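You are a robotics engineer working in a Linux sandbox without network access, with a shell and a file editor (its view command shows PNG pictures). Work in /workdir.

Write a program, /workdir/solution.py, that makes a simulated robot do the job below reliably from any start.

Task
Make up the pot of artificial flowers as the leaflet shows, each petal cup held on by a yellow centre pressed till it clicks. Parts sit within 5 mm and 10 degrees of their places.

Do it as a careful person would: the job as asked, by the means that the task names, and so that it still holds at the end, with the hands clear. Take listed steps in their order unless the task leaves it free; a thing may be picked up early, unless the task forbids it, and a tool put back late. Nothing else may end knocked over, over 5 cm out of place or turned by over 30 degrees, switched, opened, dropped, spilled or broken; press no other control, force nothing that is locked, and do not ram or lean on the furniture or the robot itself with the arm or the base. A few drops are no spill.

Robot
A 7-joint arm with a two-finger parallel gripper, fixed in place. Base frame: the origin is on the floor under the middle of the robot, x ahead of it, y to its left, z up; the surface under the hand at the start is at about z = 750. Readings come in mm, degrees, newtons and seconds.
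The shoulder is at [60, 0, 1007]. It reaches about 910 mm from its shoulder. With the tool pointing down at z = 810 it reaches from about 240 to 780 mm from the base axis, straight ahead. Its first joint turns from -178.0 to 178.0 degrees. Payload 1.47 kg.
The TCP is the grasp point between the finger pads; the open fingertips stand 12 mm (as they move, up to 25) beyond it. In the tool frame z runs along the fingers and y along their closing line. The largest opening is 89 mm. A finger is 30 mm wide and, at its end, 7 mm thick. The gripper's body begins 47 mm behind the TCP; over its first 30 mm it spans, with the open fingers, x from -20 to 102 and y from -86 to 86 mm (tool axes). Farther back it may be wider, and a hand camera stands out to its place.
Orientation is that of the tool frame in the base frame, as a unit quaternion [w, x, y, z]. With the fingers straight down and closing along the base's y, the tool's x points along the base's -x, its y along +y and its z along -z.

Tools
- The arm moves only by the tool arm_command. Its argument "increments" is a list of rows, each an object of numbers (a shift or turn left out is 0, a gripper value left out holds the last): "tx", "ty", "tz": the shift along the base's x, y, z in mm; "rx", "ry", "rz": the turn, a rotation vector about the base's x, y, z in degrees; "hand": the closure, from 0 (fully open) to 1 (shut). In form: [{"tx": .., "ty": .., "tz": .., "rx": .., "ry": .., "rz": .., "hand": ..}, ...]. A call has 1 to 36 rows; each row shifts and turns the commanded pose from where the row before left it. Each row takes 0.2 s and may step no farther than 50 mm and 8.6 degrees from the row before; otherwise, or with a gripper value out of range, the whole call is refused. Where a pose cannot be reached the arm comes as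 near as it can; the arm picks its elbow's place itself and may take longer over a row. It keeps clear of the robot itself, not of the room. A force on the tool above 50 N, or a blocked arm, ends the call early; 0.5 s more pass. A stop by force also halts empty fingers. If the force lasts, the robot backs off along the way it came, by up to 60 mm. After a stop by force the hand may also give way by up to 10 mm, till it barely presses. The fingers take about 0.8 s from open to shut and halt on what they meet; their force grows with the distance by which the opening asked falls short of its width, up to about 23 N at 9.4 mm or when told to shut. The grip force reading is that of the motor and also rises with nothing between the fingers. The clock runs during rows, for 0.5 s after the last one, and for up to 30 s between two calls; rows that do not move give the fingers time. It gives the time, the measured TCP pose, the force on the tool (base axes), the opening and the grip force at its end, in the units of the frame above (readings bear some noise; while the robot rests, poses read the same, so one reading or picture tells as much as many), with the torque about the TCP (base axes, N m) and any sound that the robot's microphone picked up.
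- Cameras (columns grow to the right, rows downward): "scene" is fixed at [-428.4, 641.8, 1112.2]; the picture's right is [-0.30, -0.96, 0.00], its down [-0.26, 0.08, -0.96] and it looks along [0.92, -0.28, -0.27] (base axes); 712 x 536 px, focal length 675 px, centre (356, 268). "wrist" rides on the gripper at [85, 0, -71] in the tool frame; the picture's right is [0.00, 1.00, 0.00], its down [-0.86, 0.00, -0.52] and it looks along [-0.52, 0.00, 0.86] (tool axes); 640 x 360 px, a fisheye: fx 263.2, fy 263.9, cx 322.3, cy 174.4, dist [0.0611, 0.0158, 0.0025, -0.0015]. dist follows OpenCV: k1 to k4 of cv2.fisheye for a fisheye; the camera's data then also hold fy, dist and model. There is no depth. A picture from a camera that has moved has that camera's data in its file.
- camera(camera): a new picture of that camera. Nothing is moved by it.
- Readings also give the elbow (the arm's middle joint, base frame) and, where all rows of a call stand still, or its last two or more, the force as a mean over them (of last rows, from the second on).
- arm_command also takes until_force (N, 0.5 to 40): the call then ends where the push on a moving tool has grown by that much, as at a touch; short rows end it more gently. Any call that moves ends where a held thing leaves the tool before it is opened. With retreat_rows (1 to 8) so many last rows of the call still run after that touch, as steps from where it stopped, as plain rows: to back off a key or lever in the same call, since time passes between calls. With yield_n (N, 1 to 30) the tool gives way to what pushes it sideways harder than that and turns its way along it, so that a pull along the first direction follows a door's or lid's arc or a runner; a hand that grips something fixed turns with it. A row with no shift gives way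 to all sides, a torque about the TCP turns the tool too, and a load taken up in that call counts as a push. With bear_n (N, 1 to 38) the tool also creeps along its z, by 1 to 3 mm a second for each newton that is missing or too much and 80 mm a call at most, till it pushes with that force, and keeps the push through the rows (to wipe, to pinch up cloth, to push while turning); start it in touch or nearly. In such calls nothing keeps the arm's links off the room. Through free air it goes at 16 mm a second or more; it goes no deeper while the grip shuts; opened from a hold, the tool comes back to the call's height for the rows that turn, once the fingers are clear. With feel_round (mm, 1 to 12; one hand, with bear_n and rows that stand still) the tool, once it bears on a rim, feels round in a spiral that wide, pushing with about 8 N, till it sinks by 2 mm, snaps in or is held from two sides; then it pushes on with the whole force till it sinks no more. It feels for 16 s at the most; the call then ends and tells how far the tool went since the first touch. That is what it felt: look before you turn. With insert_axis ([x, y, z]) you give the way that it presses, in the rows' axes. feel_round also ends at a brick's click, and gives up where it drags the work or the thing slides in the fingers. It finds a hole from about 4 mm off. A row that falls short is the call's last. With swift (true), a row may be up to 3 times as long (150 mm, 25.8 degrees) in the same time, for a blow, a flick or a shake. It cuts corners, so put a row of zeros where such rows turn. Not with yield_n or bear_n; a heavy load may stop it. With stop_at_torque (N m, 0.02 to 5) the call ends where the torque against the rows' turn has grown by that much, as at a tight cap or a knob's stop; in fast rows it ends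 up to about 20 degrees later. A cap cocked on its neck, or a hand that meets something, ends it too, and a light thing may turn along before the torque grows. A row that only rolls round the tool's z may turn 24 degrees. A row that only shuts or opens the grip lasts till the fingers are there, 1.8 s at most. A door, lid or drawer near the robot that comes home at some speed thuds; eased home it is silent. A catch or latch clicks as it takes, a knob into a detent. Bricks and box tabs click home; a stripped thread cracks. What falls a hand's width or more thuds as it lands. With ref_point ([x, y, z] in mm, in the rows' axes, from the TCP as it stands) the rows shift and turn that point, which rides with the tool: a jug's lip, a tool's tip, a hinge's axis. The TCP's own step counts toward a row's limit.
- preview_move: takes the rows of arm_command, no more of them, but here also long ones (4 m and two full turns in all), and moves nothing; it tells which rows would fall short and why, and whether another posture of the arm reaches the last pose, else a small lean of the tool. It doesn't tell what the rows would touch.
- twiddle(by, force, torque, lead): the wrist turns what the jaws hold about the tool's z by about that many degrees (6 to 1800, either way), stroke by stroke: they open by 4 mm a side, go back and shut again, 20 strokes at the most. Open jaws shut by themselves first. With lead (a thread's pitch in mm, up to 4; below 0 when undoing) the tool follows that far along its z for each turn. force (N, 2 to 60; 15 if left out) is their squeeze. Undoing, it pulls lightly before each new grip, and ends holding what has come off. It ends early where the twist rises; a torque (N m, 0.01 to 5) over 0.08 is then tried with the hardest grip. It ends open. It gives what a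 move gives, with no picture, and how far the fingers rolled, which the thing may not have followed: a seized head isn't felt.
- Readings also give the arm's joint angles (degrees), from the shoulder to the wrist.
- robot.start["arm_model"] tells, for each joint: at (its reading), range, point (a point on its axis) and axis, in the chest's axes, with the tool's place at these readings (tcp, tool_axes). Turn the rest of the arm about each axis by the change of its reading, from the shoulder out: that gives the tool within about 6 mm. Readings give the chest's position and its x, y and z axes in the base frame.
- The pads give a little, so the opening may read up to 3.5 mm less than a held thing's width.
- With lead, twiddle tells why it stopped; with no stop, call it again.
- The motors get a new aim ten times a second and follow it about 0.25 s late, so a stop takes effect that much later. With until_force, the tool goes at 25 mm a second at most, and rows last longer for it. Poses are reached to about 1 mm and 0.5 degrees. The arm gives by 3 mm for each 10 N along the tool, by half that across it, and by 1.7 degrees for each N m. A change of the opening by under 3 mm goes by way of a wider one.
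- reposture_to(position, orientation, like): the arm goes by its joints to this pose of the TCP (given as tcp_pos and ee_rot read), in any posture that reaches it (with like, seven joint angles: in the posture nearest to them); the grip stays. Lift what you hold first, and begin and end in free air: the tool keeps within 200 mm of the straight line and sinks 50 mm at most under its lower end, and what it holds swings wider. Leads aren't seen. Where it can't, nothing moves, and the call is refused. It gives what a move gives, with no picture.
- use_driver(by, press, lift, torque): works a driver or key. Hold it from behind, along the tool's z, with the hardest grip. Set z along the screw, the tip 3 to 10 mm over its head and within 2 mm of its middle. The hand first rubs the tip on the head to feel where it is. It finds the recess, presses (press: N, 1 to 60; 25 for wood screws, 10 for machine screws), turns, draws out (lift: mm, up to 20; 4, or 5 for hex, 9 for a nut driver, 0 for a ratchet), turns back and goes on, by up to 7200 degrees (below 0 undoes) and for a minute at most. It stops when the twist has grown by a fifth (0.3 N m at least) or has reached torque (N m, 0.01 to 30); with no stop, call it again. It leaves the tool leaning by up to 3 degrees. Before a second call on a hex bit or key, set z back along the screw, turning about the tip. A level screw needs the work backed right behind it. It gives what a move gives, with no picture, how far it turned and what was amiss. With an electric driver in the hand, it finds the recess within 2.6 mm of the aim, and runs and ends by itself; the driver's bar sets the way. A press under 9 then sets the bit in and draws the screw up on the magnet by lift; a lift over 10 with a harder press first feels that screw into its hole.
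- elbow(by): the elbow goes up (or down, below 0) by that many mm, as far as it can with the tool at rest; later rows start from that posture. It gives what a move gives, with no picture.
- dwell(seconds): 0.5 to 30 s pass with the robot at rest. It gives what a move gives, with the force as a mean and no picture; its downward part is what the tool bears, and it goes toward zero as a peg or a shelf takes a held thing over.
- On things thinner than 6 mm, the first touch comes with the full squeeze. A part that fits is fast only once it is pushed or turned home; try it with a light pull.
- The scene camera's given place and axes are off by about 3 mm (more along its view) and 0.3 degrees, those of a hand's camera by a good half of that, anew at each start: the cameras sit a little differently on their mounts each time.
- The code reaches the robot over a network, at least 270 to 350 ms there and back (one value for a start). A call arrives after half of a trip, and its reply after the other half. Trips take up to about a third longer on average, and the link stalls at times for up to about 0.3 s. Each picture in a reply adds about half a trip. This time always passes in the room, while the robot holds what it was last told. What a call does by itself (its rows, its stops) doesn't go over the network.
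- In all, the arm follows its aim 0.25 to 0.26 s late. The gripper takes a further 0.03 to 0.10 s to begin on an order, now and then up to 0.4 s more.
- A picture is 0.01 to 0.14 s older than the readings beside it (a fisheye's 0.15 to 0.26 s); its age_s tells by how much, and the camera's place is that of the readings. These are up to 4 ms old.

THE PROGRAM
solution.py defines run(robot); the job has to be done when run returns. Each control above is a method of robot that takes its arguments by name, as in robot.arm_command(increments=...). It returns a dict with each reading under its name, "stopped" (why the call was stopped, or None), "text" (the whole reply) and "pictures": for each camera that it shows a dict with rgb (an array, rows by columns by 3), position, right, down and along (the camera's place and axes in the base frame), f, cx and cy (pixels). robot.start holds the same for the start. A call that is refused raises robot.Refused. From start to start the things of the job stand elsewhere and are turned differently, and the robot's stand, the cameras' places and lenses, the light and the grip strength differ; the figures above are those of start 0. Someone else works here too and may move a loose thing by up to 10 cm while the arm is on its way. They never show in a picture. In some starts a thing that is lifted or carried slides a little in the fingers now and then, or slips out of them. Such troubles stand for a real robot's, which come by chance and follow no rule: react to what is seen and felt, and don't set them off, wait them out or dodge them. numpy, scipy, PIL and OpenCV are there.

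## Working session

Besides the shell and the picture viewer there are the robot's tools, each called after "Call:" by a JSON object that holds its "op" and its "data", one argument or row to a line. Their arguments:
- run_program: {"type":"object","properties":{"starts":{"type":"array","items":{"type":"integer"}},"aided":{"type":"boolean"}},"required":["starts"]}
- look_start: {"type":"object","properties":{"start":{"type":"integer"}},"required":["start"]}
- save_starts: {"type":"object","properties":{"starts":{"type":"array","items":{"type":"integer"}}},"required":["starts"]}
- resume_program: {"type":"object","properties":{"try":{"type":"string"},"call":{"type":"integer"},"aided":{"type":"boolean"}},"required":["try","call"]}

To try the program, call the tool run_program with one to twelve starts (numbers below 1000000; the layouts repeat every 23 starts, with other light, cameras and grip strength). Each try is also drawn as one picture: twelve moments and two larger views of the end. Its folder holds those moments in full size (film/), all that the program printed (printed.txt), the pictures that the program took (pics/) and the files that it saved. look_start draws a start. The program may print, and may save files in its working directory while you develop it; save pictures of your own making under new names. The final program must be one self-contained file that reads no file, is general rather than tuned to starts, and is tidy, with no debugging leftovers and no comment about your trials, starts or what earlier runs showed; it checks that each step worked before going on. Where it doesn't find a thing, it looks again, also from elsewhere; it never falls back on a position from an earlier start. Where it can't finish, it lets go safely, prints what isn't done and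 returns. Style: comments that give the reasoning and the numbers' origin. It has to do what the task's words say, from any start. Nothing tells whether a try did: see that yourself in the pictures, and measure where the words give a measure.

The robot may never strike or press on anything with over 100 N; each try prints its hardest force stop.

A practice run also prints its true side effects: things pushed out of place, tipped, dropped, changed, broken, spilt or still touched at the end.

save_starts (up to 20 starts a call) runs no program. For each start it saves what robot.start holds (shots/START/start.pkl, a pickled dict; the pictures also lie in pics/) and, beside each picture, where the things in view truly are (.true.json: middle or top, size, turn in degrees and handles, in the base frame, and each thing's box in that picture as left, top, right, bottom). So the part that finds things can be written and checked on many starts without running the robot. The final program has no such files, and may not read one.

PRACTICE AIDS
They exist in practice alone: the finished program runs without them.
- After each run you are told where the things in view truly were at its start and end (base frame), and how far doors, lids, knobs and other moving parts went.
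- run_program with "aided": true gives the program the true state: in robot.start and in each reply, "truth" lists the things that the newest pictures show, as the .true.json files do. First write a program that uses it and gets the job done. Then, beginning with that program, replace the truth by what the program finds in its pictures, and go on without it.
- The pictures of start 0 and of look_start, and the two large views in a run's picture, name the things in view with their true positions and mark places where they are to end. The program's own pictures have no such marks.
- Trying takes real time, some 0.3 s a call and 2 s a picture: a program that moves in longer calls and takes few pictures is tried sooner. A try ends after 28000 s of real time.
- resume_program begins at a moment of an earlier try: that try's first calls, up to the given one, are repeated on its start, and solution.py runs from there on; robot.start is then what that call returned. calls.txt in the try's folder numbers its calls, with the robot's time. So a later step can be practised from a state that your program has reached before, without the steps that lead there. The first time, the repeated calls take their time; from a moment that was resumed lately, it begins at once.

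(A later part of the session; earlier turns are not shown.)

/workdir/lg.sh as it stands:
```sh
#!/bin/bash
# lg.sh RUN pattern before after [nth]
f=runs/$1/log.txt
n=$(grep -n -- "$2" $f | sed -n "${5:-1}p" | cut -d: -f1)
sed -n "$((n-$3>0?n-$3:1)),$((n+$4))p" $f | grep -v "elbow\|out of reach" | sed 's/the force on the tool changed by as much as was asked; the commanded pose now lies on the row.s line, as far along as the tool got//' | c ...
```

```bash
cd /workdir && cat src/f_arm.py; cat t_show.py; cat rl.py
```

```text
# ---------------------------------------------------------------------------------------------------------- the arm

class Setback(Exception):
    """A step went wrong in a way that a new look and another try may mend."""


class Lost(Setback):
    """A thing is not where it was taken to be."""

    def __init__(self, thing, why):
        super().__init__(why)
        self.thing = thing


class Missing(Setback):
    """A thing is nowhere to be seen, so that another try is of no use."""


class Reach:
    """Inverse kinematics for the plain posture (elbow up, third joint at 0), to tell how well a pose can be reached."""

    def __init__(self, start):
        model = start["arm_model"]
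        chest = Pose(start["chest position"], np.array(start["chest axes"]).T)
        self.at = np.array(model["at"], float)
        self.points, self.axes = chest.to_world(model["point"]), unit(model["axis"]) @ chest.R.T
        self.tool = chest * Pose(model["tcp"], frame(model["tool_axes"][2], np.array(model["tool_axes"][0])))

    def forward(self, joints):
        """The tool's places and axes for rows of joint angles, and the Jacobians (turns weighted as at 300 mm)."""
        shift, turned = np.zeros((len(joints), 3)), np.tile(np.eye(3), (len(joints), 1, 1))
        points, axes = [], []
        for point, axis, change in zip(self.points, self.axes, (joints - self.at).T):
            points.append(shift + turned @ point)
            axes.append(turned @ axis)
            turned = turned @ turn(change[:, None] * axis)
            shift = points[-1] - turned @ point
        places = shift + turned @ self.tool.p
        columns = [np.c_[np.cross(axis, places - point), 300 * axis] for point, axis in zip(points, axes)]
        return places, turned @ self.tool.R, np.stack(columns, -1)

    def solve(self, poses):
        """Joint angles for the poses, and a cost: 0 in comfort, rising near a joint's end, a straight elbow or a
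        straight wrist, and infinite out of reach."""
        places, axes = np.array([pose.p for pose in poses]), np.array([pose.R for pose in poses])
        wrists = places - WRIST_LENGTH * axes[..., 2] - self.points[0]
        joints = np.tile([0.0, 0, 0, 105, 0, 70, 0], (len(poses), 1))
        joints[:, 0] = bearing(wrists)
        joints[:, 6] = wrap(joints[:, 0] - twist(axes))
        for _ in range(22):
            at, turned, jacobian = self.forward(joints)
            error = np.c_[places - at, 300 * np.radians(turn_vector(axes @ np.swapaxes(turned, 1, 2)))]
            jacobian[..., 2] = 0
            lifted = np.linalg.solve(jacobian @ np.swapaxes(jacobian, 1, 2) + 100 * np.eye(6), error[..., None])
            step = np.degrees(np.swapaxes(jacobian, 1, 2) @ lifted)[..., 0]
            joints += step / np.maximum(np.abs(step).max(1, keepdims=True) / 25, 1)
            if length(error).max() < 0.5:
                break
        joints = wrap(joints)
        strain = np.max([ramp(joints[:, 3], 45, 18), ramp(joints[:, 3], 168, 180.5), ramp(joints[:, 5], 28, 10),
                         ramp(joints[:, 5], 145, 168), ramp(np.abs(joints[:, 4]), 95, 140),
                         ramp(np.abs(joints[:, 6]), 150, 170), ramp(np.abs(joints[:, 1]), 85, 110)], 0)
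        return joints, np.where((length(error) < 1) & (strain < 1), 4 * strain ** 2, np.inf)

    def sweep(self, start, end, step, turn_step, eased=True):
        """Poses on the way between two sets of joint angles, the start left out. Joints that turn evenly stay within
        their ranges, so all of the way is in reach."""
        places, axes, _ = self.forward(np.linspace(start, end, 11))
        turned = length(turn_vector(axes[1:] @ np.swapaxes(axes[:-1], 1, 2)))
        rows = 10 * max(length(np.diff(places, axis=0)).max() / step, turned.max() / turn_step)
        return list(map(Pose, *self.forward(start + (end - start) * shares(rows, eased)[:, None])[:2]))


def twist(axes):
    """The bearing that the tool's x has once the tool is swung to point straight down."""
    return np.degrees(np.arctan2(axes[..., 1, 0] + axes[..., 0, 1], axes[..., 0, 0] - axes[..., 1, 1]))


def tool_axes(lean, yaw):
    """Tool axes from straight down with x at that bearing, then swung by the level rotation vector `lean`."""
    return turn(lean) @ frame(-UP, heading(yaw))


def shares(rows, eased):
    """How much of a way is done after each row. Easing in and out keeps the lagging arm on the way."""
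    count = int(rows * (np.pi / 2 if eased else 1) + 0.999) or 1
    even = np.arange(1, count + 1) / count
    return (1 - cos(180 * even)) / 2 if eased else even


def leg(start, goal, step, turn_step, eased=True):
    """Poses on the straight way from start to goal, the start left out."""
    change = turn_vector(goal.R @ start.R.T)
    return [Pose(start.p + (goal.p - start.p) * share, turn(change * share) @ start.R)
            for share in shares(max(length(goal.p - start.p) / step, length(change) / turn_step), eased)]


class Arm:
    """Moves and readings. `aim` is the commanded pose, from which the robot counts its rows; `pose` the measured one."""

    def __init__(self, robot):
        self.robot = robot
        self.reach = Reach(robot.start)
        self.holding = False
        self.note(robot.start)
        self.aim = self.pose

    def note(self, reply):
        w, x, y, z = reply["ee_rot"]
        self.pose = Pose(reply["tcp_pos"], Rotation.from_quat([x, y, z, w]).as_matrix())
        self.opening, self.joints = reply["width"], reply["joint angles"]
        self.force, self.elbow = np.array(reply["wrist_force"]), np.array(reply["elbow"])
        self.stopped, self.text = reply["stopped"], reply["text"]

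    def call(self, control, **arguments):
        try:
            self.note(getattr(self.robot, control)(**arguments))
        except self.robot.Refused as why:
            raise Setback(f"the robot refused a move ({why})")

    def follow(self, poses, **options):
        """Commands the poses in turn. False if the robot stopped early."""
        for first in range(0, len(poses), 36):
            start, some = self.aim, poses[first:first + 36]
            changes = [np.r_[b.p - a.p, turn_vector(b.R @ a.R.T)] for a, b in zip([start] + some, some)]
            rows = [dict(zip(("tx", "ty", "tz", "rx", "ry", "rz"), map(float, change))) for change in changes]
            self.call("arm_command", increments=rows, **options)
            self.aim = some[-1]
            if self.stopped:
                # After a touch the commanded pose stays on its line, where the tool has got to.
                way = unit(self.aim.p - start.p)
                touched = "until_force" in options
                self.aim = Pose(start.p + way * (way @ (self.pose.p - start.p)), self.aim.R) if touched else self.pose
            self.check_hold()
            if self.stopped:
                return False
        return True

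    def check_hold(self):
        """The thinnest thing to hold is a 4 mm pin, and the pads give by up to 3.5 mm on it."""
        if self.holding and self.opening < 1.5:
            self.holding = False
            raise Setback("it slipped out of the fingers")

    def straight(self, goal, step=12.0):
        """A short move through free air."""
        if not self.follow(leg(self.aim, goal, step, 5.0)):
            raise Setback(f"the arm was stopped: {self.stopped}")

    def feel(self, goal, step, force):
        """A straight move that ends at a touch, by `step` mm a row (0.2 s). True if nothing was touched."""
        return self.follow(leg(self.aim, goal, step, 2.0, eased=False), until_force=force)

    def settle(self, goal, point, free, tolerance):
        """Nudges until a point (tool frame) is where the goal pose has it, but for an error along `free`. The joints
        stick and slip, so each nudge lands anew within about 1 mm, while the reading is good to 0.1 mm."""
        for _ in range(12):
            error = goal.to_world(point) - self.pose.to_world(point)
            if length(error - free * (free @ error)) < tolerance and length(error) < 1.5:
                break
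            self.aim = self.aim.moved(-0.6 * error)
            self.follow([goal])
            tolerance += 0.03

    def grip(self, opening):
        closure = float(np.clip(1 - opening / FULL_OPENING, 0, 1))
        self.call("arm_command", increments=[{"hand": closure}])

    def raise_elbow(self):
        """The elbow drifts sideways from move to move. It is brought up again before it gets near things or takes a
        joint to its end."""
        shoulder = self.reach.points[1]
        line = self.pose.along(-WRIST_LENGTH) - shoulder
        if angle(np.cross(line, self.elbow - shoulder), np.cross(line, UP)) > 30:
            self.call("elbow", by=150)

    def swing_to(self, goal):
        """Goes by the joints into the plain posture. The path is not known, so both ends have to be high."""
        joints, _ = self.reach.solve([goal])
        x, y, z, w = map(float, Rotation.from_matrix(goal.R).as_quat())
        self.call("reposture_to", position=goal.p.tolist(), orientation=[w, x, y, z], like=joints[0].tolist())
        self.aim = self.pose if self.stopped else goal
        self.check_hold()


class Room:
    """The free space round the known things, to check poses of the hand and of what it holds."""
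    FAR = 20.0

    def __init__(self, scene, without=()):
        self.scene = scene
        balls = [np.array([[0, 0, 0, 0.0]])] + [thing.balls() for thing in scene.things if thing not in without]
        if scene.leaflet:
            # The face is checked as a plane; its rim could reach in between the corners of the hand's boxes.
            share = np.linspace(0, 1, 50)[:, None]
            top, side = leaning(LEAFLET_LEAN, 0) * LEAFLET_SLOPE, heading(90) * LEAFLET_HALF
            rim = np.r_[top * share + side, top * share - side, top + side * (2 * share - 1)]
            balls.append(np.c_[scene.leaflet.pose.to_world(rim), np.full(len(rim), 4.0)])
        self.balls = np.concatenate(balls)
        self.tree = cKDTree(self.balls[:, :3])

    def flat_gap(self, points, radii=0.0):
        """The gap to the table, the mat and the leaflet. The ground's height is known best, so it counts 4 mm more."""
        ground = np.where(self.scene.beyond_mat(points) < 4, MAT_Z, TABLE_Z)
        gaps = points[:, 2] - ground + 4
        if self.scene.leaflet:
            gaps = np.minimum(gaps, self.scene.before_leaflet(points) - 3)
        return (gaps - radii).min()

    def hand_gap(self, tool, opening):
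        boxes = hand_boxes(opening)
        local = tool.to_local(self.balls[:, :3])
        local[:, 1] = np.abs(local[:, 1])
        near = ((local > boxes[:, 0].min(0) - self.FAR) & (local < boxes[:, 1].max(0) + self.FAR)).all(1)
        beyond = np.maximum(boxes[:, 0] - local[near, None], local[near, None] - boxes[:, 1])
        gaps = length(np.maximum(beyond, 0)) + np.minimum(beyond.max(-1), 0) - self.balls[near, 3:]
        return min(gaps.min(initial=self.FAR), self.flat_gap(tool.to_world(box_corners(boxes).reshape(-1, 3))))

    def part_gap(self, kind, pose):
        points, radii = pose.to_world(kind.balls[:, :3]), kind.balls[:, 3]
        distances, which = self.tree.query(points)
        return min((distances - radii - self.balls[which, 3]).min(), self.flat_gap(points, radii), self.FAR)
from rl import *
import sys
run=sys.argv[1]; D=load(run); ims=[]
box=None
for a in sys.argv[2:]:
    if a.startswith('b'): box=list(map(int,a[1:].split(','))); continue
    n=int(a.rstrip('d')); d=D[n]; p=P(d)
    th=T(D[min(n+1,len(D)-1)]) if a.endswith('d') else []
    x0,y0,x1,y1,s=box or (0,0,640,360,1)
    im=draw(p,[t for t in T(d)] if a.endswith('d') else [],s)[y0*s:y1*s,x0*s:x1*s]
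    ims.append(label(np.ascontiguousarray(im),n))
sheet(ims,max(1,min(len(ims),1500//ims[0].shape[1])))
from tl import *
KINDS={k.name:k for k in (POT,BLOCK,HOLDER,SPRIG,STEM,SPIKE,CUP,CENTRE)}
def load(run):
    out=[]
    with open(f'runs/{run}/shots.pkl','rb') as f:
        while True:
            try: out.append(pickle.load(f))
            except EOFError: return out
def P(d):
    d=dict(d); d['rgb']=cv2.imdecode(d['png'],1)
    return Picture(d,Pose(d['tcp'],d['R']),d['w'],d['white'],Pose(*d['mount']) if length(d['mount'][0])>20 else Pose([85,0,-71.5],turn([-24.42,-24.42,87.6]))*Pose([-.44,-1.86,-.66],turn([-.27,.25,.17])))
def T(d):
    out=[]
    for n,p,R,sunk,home in d['things']:
        t=Thing(KINDS[n],Pose(p,R),sunk=sunk); t.home=home; out.append(t)
    return out
def scene(i):
    L=pickle.load(open(f'v/scene{i}.pkl','rb'))
    K=dict(KINDS,mat=MAT,leaflet=LEAFLET)
    th=[Thing(K[n],Pose(p,R),s,sunk) for n,p,R,s,sunk in L]
    sc=Scene(th[0]); sc.leaflet=th[1]; sc.things=th[2:]; return sc
```

```bash
cd /workdir && python t_show.py 026_start15 178 179 187 188 189 190
```

```text
(no output)
```

View /workdir/v/a.png

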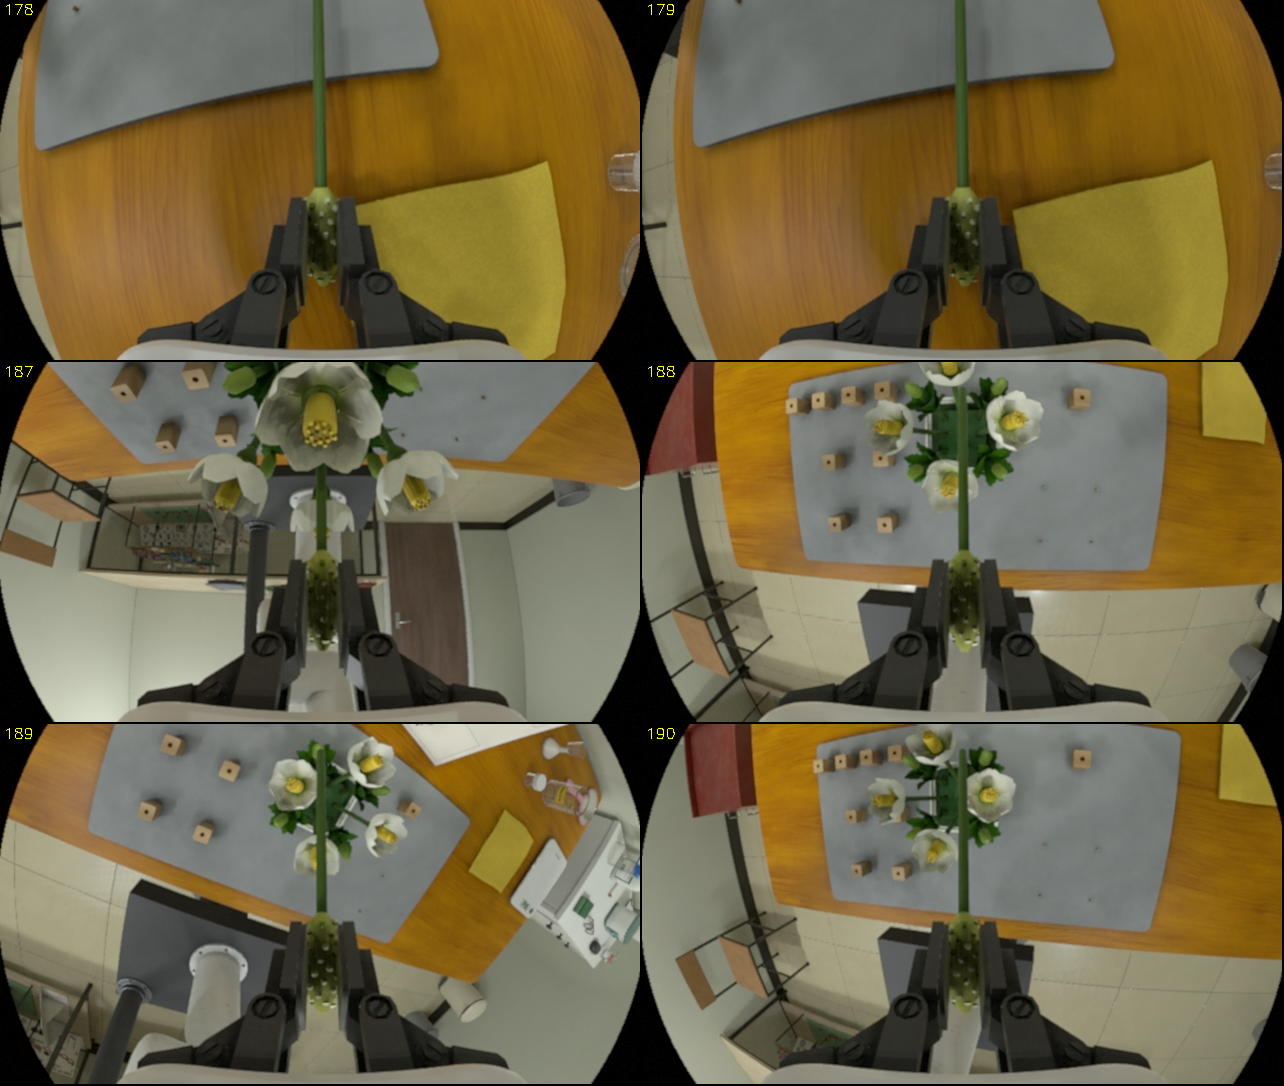

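```bash
cd /workdir && W=170 ./lg.sh 026_start16 "INJECT petal" 0 22; W=170 ./lg.sh 026_start16 "INJECT bud" 0 32 | grep -v "stock\|==" ; python t_show.py 026_start16 116 119 120 121 122 123
```

```text
c456 p115 INJECT petal cup 12 [481.9 411.6 989.4] 0.00
c456 p115 PRINT Setback: it slipped out of the fingers.
c463 p118 search <cup [559.2 422.7 784.3] t32.3 b163 s0.52>
c463 p118 stock
c463 p118 == petal cup (1 0)
c467 p120 inspect <cup [495.6 321.7 770.0] t0.0 b0 s0.55> moved [0.2 0.2 0.0] scores (0.55 0.53)
c467 p120 fetch <cup [495.6 321.7 770.0] t0.0 b0 s0.55> cost 4.27 3.56 (0.73 0.73 1.49 8.10)
c470 p121 pregrasp <cup [495.6 321.7 770.0] t0.0 b0 s0.55> scores (0.55 0.53 0.56)
c472 p121 grasp (17 -20 0 10 14) width 49.20 force [0.9 -0.6 0.1] err [1.0 0.2 -0.1]
c474 p122 held <cup [496.6 320.9 796.2] t0.2 b-178 s0.45> foot [-0.5 1.1 -0.5] turn 0.13 (0.45 0.41) shows 0.45
c482 p125 held <cup [426.6 517.4 969.1] t19.2 b59 s0.42> foot [-0.5 0.2 -0.5] turn 0.31 (0.42 0.40) shows 0.42
c482 p125 stem <stem [408.4 490.0 868.8] t18.8 b64 s0.88> tip moved [-2.5 1.0 0.6] (0.96 0.96 0.00)
c484 p125 push petal cup foot [1.1 -0.3 1.5] force [0.3 -0.3 -2.4] True ()
c488 p126 stem <flower [409.8 489.9 868.6] t19.5 b59 s0.53> tip moved [3.2 -0.2 -0.5] (0.33)
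c488 p126 == petal cup (0 1)
c492 p128 inspect <cup [421.2 267.2 770.0] t0.0 b0 s0.56> moved [-0.2 0.5 0.0] scores (0.51 0.55)
c492 p128 fetch <cup [421.2 267.2 770.0] t0.0 b0 s0.56> cost 0.66 0.65 (0.07 2.63 7.66)
c495 p129 pregrasp <cup [421.2 267.2 770.0] t0.0 b0 s0.56> scores (0.51 0.55 0.55)
c498 p129 grasp (17 0 0 10 14) width 47.60 force [0.8 0.9 -0.7] err [-0.4 0.3 0.4]
c500 p130 held <cup [422.6 267.3 796.3] t0.1 b15 s0.50> foot [-0.3 0.7 -0.3] turn 0.03 (0.50 0.49) shows 0.50
c506 p133 held <cup [335.9 497.1 969.4] t19.2 b149 s0.51> foot [0.1 0.1 0.1] turn 0.25 (0.51 0.52) shows 0.51
c506 p133 stem <stem [365.4 477.6 868.7] t18.6 b151 s0.88> tip moved [0.2 -1.0 0.6] (0.96 0.99 0.98)
c821 p205 INJECT bud spike 3 [585.4 349.5 1085.9] 0.00
c821 p205 PRINT Setback: it slipped out of the fingers.
c828 p208 search <spike [648.9 278.9 762.3] t88.5 b-50 s0.96>
c832 p210 inspect <spike [648.8 278.7 763.9] t88.2 b-50 s0.91> moved [-0.2 -0.2 2.0] scores (0.93 0.90)
c832 p210 fetch <spike [648.8 278.7 763.9] t88.2 b-50 s0.91> cost 3.93 0.00 (4.03)
c836 p211 pregrasp <spike [648.8 278.7 763.9] t88.2 b-50 s0.91> scores (0.93 0.90 0.89)
c838 p211 grasp (150 60 -12 4 14) width 15.10 force [-0.7 -0.2 0.9] err [-0.3 -0.6 0.1]
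c841 p212 held <spike [623.4 277.7 789.8] t89.3 b-51 s0.79> foot [0.6 3.6 -2.2] turn 1.62 (0.79 0.81) shows 0.00
c844 p213 held <spike [550.2 330.1 790.3] t89.3 b-51 s0.80> foot [1.3 3.3 -2.1] turn 1.57 (0.80 0.81) shows 0.00
c844 p213 PRINT Setback: the bud spike does not show in the fingers.
c848 p213 put down bud spike [467.5 209.8 761.5] 88.00 at [-0.3 -2.4 -1.1] True
c856 p215 inspect <spike [510.5 133.1 763.9] t88.1 b-61 s0.90> moved [-0.7 -2.7 -0.7] scores (0.92 0.89)
c860 p217 inspect <spike [510.4 133.1 763.7] t88.1 b-61 s0.91> moved [-0.2 -0.1 -0.2] scores (0.93 0.89)
c860 p217 fetch <spike [510.4 133.1 763.7] t88.1 b-61 s0.91> cost 3.07 0.00 (3.07)
c864 p218 pregrasp <spike [510.4 133.1 763.7] t88.1 b-61 s0.91> scores (0.93 0.89 0.91)
c869 p218 grasp (150 50 -12 4 14) width 14.90 force [0.4 -0.3 0.6] err [-0.9 0.1 -0.6]
c871 p219 held <spike [509.7 133.7 788.6] t87.7 b-62 s0.82> foot [-0.1 2.6 1.4] turn 1.07 (0.82 0.83) shows 0.86
c877 p221 track <holes [393.7 464.0 819.0] t0.0 b59 s0.11> [0.5 2.3 0.0] -0.71 -0.00 1
c882 p223 find pot <pot [393.9 461.6 791.0] t0.0 b61 s0.40>
c885 p224 track <holes [395.0 464.2 819.0] t0.0 b61 s0.30> [1.0 2.6 0.0] -0.25 0.16 1
c890 p225 push bud spike foot [-0.3 0.1 26.4] force [-0.0 0.3 -0.7] True ()
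c893 p226 held <spike [394.5 363.1 930.2] t0.1 b110 s0.80> foot [-0.2 -0.9 0.5] turn 0.37 (0.80 0.80) shows 0.88
c898 p228 track <holes [391.8 462.5 819.0] t0.0 b60 s0.12> [-2.2 0.9 0.0] -0.90 0.09 1
c903 p230 find pot <pot [393.8 461.2 791.0] t0.0 b61 s0.40>
c905 p231 track <holes [393.4 466.4 819.0] t0.0 b61 s0.21> [-0.4 5.3 0.0] 0.18 -0.09 1
c912 p232 push bud spike foot [-0.2 -0.4 26.0] force [-0.5 -0.3 -1.3] True ()
c917 p234 track <holes [394.5 463.2 819.0] t0.0 b61 s0.10> [0.7 2.1 0.0] -0.16 -0.05 1
c922 p236 find pot <pot [393.2 461.6 791.0] t0.0 b61 s0.41>
c924 p237 track <holes [394.6 465.6 819.0] t0.0 b61 s0.21> [1.4 4.0 0.0] 0.13 0.01 1
c930 p238 push bud spike foot [1.0 0.6 26.1] force [-0.1 -1.0 0.1] True ()
```

View /workdir/v/a.png

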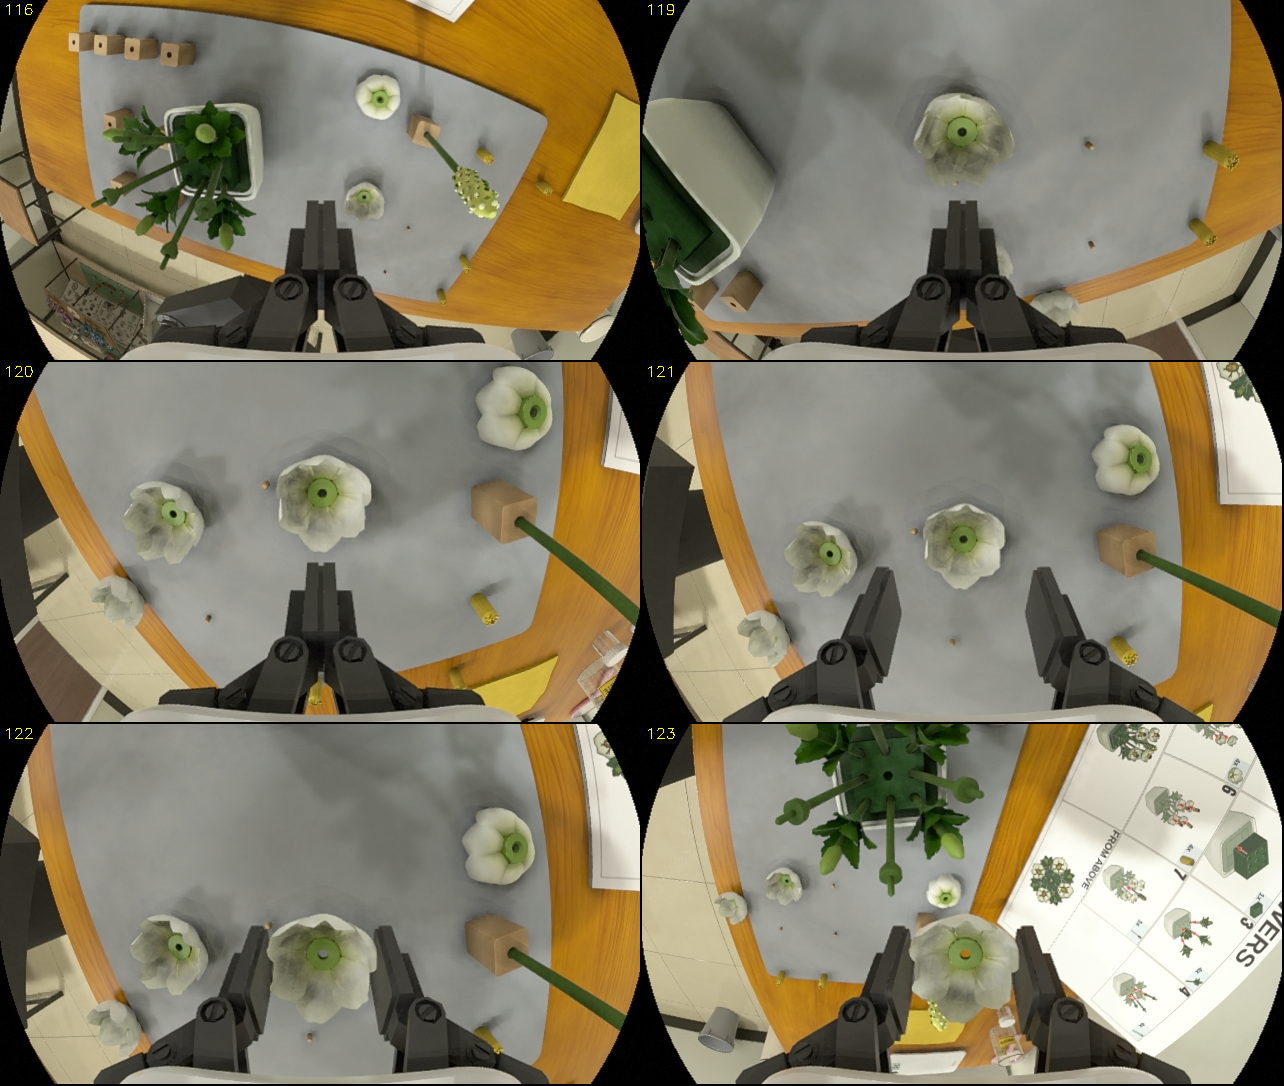

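```bash
cd /workdir && W=150 ./lg.sh 026_start19 "INJECT stem" 0 8;  W=150 ./lg.sh 026_start19 "INJECT leaf" 3 10; W=150 ./lg.sh 026_start19 "INJECT flower stem" 0 22 | grep -v "stock\|=="; W=150 ./lg.sh 026_start19 "INJECT flower centre" 0 3;  W=150 ./lg.sh 026_start19 "cannot be grasped" 12 22| grep -v "stock\|=="
```

```text
c49 p18 INJECT stem block 6 [261.4 447.6 949.2] 0.00
c49 p18 PRINT Setback: it slipped out of the fingers.
c57 p21 search <block [256.2 388.5 775.0] t0.0 b56 s0.90>
c57 p21 stock
c57 p21 == stem block (0 0)
c61 p23 inspect <block [256.1 388.9 775.0] t0.0 b56 s0.92> moved [-0.0 0.4 0.0] scores (0.94 0.89)
c61 p23 fetch <block [256.1 388.9 775.0] t0.0 b56 s0.92> cost 0.38 0.00 (0.46)
c64 p24 pregrasp <block [256.1 388.9 775.0] t0.0 b56 s0.92> scores (0.94 0.89 0.93)
c68 p24 grasp (28 0 0 6 14) width 58.00 force [-0.1 1.2 0.2] err [0.4 0.1 0.1]
c106 p36 pregrasp <sprig [-10.9 602.2 769.5] t79.1 b-156 s0.92> scores (0.86 0.98 0.98)
c110 p36 grasp (96 45 9 6 14) width 11.00 force [0.3 -0.4 -0.6] err [-0.2 0.4 0.1]
c113 p37 held <sprig [-9.0 576.9 794.7] t78.7 b-156 s0.82> foot [0.4 0.4 0.9] turn 0.27 (0.82 0.82) shows 0.80
c115 p37 INJECT leaf sprig 10 [-13.6 562.2 944.3] 0.00
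c115 p37 PRINT Setback: it slipped out of the fingers.
c142 p48 search
c142 p48 stock
c142 p48 == leaf sprig (1 1)
c146 p50 inspect <sprig [40.9 496.3 772.2] t75.8 b100 s0.94> moved [-0.4 0.1 -0.3] scores (0.99 0.89)
c146 p50 fetch <sprig [40.9 496.3 772.2] t75.8 b100 s0.94> cost 3.06 0.30 (7.29 7.28 2.70)
c149 p51 pregrasp <sprig [40.9 496.3 772.2] t75.8 b100 s0.94> scores (0.99 0.89 0.94)
c152 p51 grasp (96 55 9 6 14) width 11.60 force [0.5 0.3 -0.1] err [0.8 -0.2 -0.3]
c334 p105 INJECT flower stem 18 [300.0 557.1 1051.6] 0.10
c334 p105 PRINT Setback: it slipped out of the fingers.
c342 p108 search <stem [363.8 561.8 760.4] t91.2 b3 s0.72>
c346 p110 inspect <stem [254.0 638.0 824.0] t0.7 b-156 s0.73> moved [0.2 0.0 -0.8] scores (0.66 0.76)
c346 p110 fetch <stem [254.0 638.0 824.0] t0.7 b-156 s0.73> cost 0.93 0.86 (0.10 0.60 0.07 12.21)
c349 p111 pregrasp <stem [254.0 638.0 824.0] t0.7 b-156 s0.73> scores (0.66 0.76 0.75)
c352 p111 grasp (110 0 0 12 14) width 14.20 force [-0.5 0.0 0.0] err [-0.3 0.2 0.1]
c355 p112 held <stem [227.3 611.8 873.0] t0.7 b-45 s0.58> foot [-2.1 0.4 -0.2] turn 1.05 (0.58 0.58) shows 0.52
c358 p113 track <holes [325.8 467.0 819.0] t0.0 b48 s0.90> [-1.6 0.8 0.0] 0.02 0.85 6
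c361 p113 push flower stem foot [1.1 0.2 0.3] force [-0.3 -0.6 -0.9] True ()
c365 p114 check <stem [348.0 489.7 868.6] t17.8 b49 s0.98> [-1.7 -0.9 0.6]
c370 p116 inspect <stem [215.0 677.6 824.1] t0.6 b-118 s0.79> moved [-0.3 -0.1 -0.9] scores (0.80 0.86)
c370 p116 fetch <stem [215.0 677.6 824.1] t0.6 b-118 s0.79> cost 0.68 0.54 (0.18 0.35 12.62)
c373 p117 pregrasp <stem [215.0 677.6 824.1] t0.6 b-118 s0.79> scores (0.80 0.86 0.65)
c377 p117 grasp (110 0 0 12 14) width 14.20 force [-0.2 0.4 -0.4] err [0.5 0.6 -0.1]
c380 p118 held <stem [190.4 653.0 874.4] t0.6 b85 s0.65> foot [-0.8 -2.4 -0.3] turn 1.24 (0.65 0.65) shows 0.61
c383 p119 track <holes [325.0 465.5 819.0] t0.0 b48 s0.88> [-2.4 -0.7 0.0] 0.07 0.78 5
c385 p119 push flower stem foot [1.0 1.1 0.5] force [-1.7 -0.1 -1.1] True ()
c595 p181 INJECT flower centre 13 [393.0 401.9 1001.6] 0.00
c595 p181 PRINT Setback: it slipped out of the fingers.
c602 p184 search <centre [401.9 435.9 763.0] t90.0 b-143 s0.85>
c602 p184 stock
c721 p213 nudge 20.53 [-7.4 35.6 12.2] [-0.5 0.8 0.0] 40.00 8.67
c734 p215 inspect <centre [401.6 441.5 764.7] t90.0 b-149 s0.98> moved [7.4 -11.3 0.7] scores (0.97 0.99)
c734 p215 fetch <centre [401.6 441.5 764.7] t90.0 b-149 s0.98> cost inf 1.16 (inf)
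c734 p215 shift inf 24
c734 p215 nudge 21.58 [-1.5 34.0 -21.2] [-1.0 0.2 0.0] 20.00 6.22
c745 p217 inspect <centre [396.1 443.5 764.1] t90.0 b-151 s0.94> moved [9.9 -1.8 -0.5] scores (0.90 0.99)
c745 p217 fetch <centre [396.1 443.5 764.1] t90.0 b-151 s0.94> cost inf 1.16 (inf)
c745 p217 shift inf 24
c745 p217 nudge 22.03 [-7.2 33.5 46.2] [0.3 1.0 0.0] 40.00 10.76
c757 p219 inspect <centre [396.0 443.3 764.3] t90.0 b-152 s0.95> moved [-5.1 -17.6 0.2] scores (0.93 0.98)
c757 p219 PRINT Setback: the flower centre cannot be grasped where it is.
c761 p221 inspect <centre [395.7 443.3 764.8] t90.0 b-152 s0.96> moved [-0.3 -0.0 0.5] scores (0.94 0.98)
c761 p221 fetch <centre [395.7 443.3 764.8] t90.0 b-152 s0.96> cost inf 1.16 (inf)
c761 p221 shift inf 24
c761 p221 nudge 21.68 [-1.4 0.1 -35.3] [-0.9 -0.5 -0.0] 20.00 6.88
c775 p223 inspect <centre [396.0 443.2 762.7] t90.0 b-151 s0.70> moved [11.0 5.5 -2.0] scores (0.56 0.84)
c775 p223 fetch <centre [396.0 443.2 762.7] t90.0 b-151 s0.70> cost inf 1.16 (inf)
c775 p223 shift inf 24
c775 p223 nudge 22.13 [-8.6 47.6 12.3] [-0.5 0.9 0.0] 40.00 6.75
c786 p225 inspect <centre [386.7 460.0 762.7] t90.0 b-151 s0.00> moved [0.0 0.0 0.0] scores (0.00 0.00)
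c786 p225 PRINT Setback: the flower centre is not where it was taken to be.
c794 p228 search <centre [395.9 443.0 763.6] t90.0 b-151 s0.72>
c800 p230 inspect <centre [395.8 443.0 764.3] t90.0 b-151 s0.97> moved [-0.1 -0.0 0.7] scores (0.96 0.99)
c800 p230 fetch <centre [395.8 443.0 764.3] t90.0 b-151 s0.97> cost inf 1.16 (inf)
c800 p230 shift inf 24
c800 p230 nudge 23.05 [-1.8 -42.5 -29.7] [-0.3 -1.0 -0.0] 20.00 8.98
c813 p232 inspect <centre [397.1 440.7 764.6] t90.0 b-153 s0.92> moved [6.4 15.2 0.3] scores (0.91 0.93)
c813 p232 fetch <centre [397.1 440.7 764.6] t90.0 b-153 s0.92> cost inf 1.16 (inf)
```

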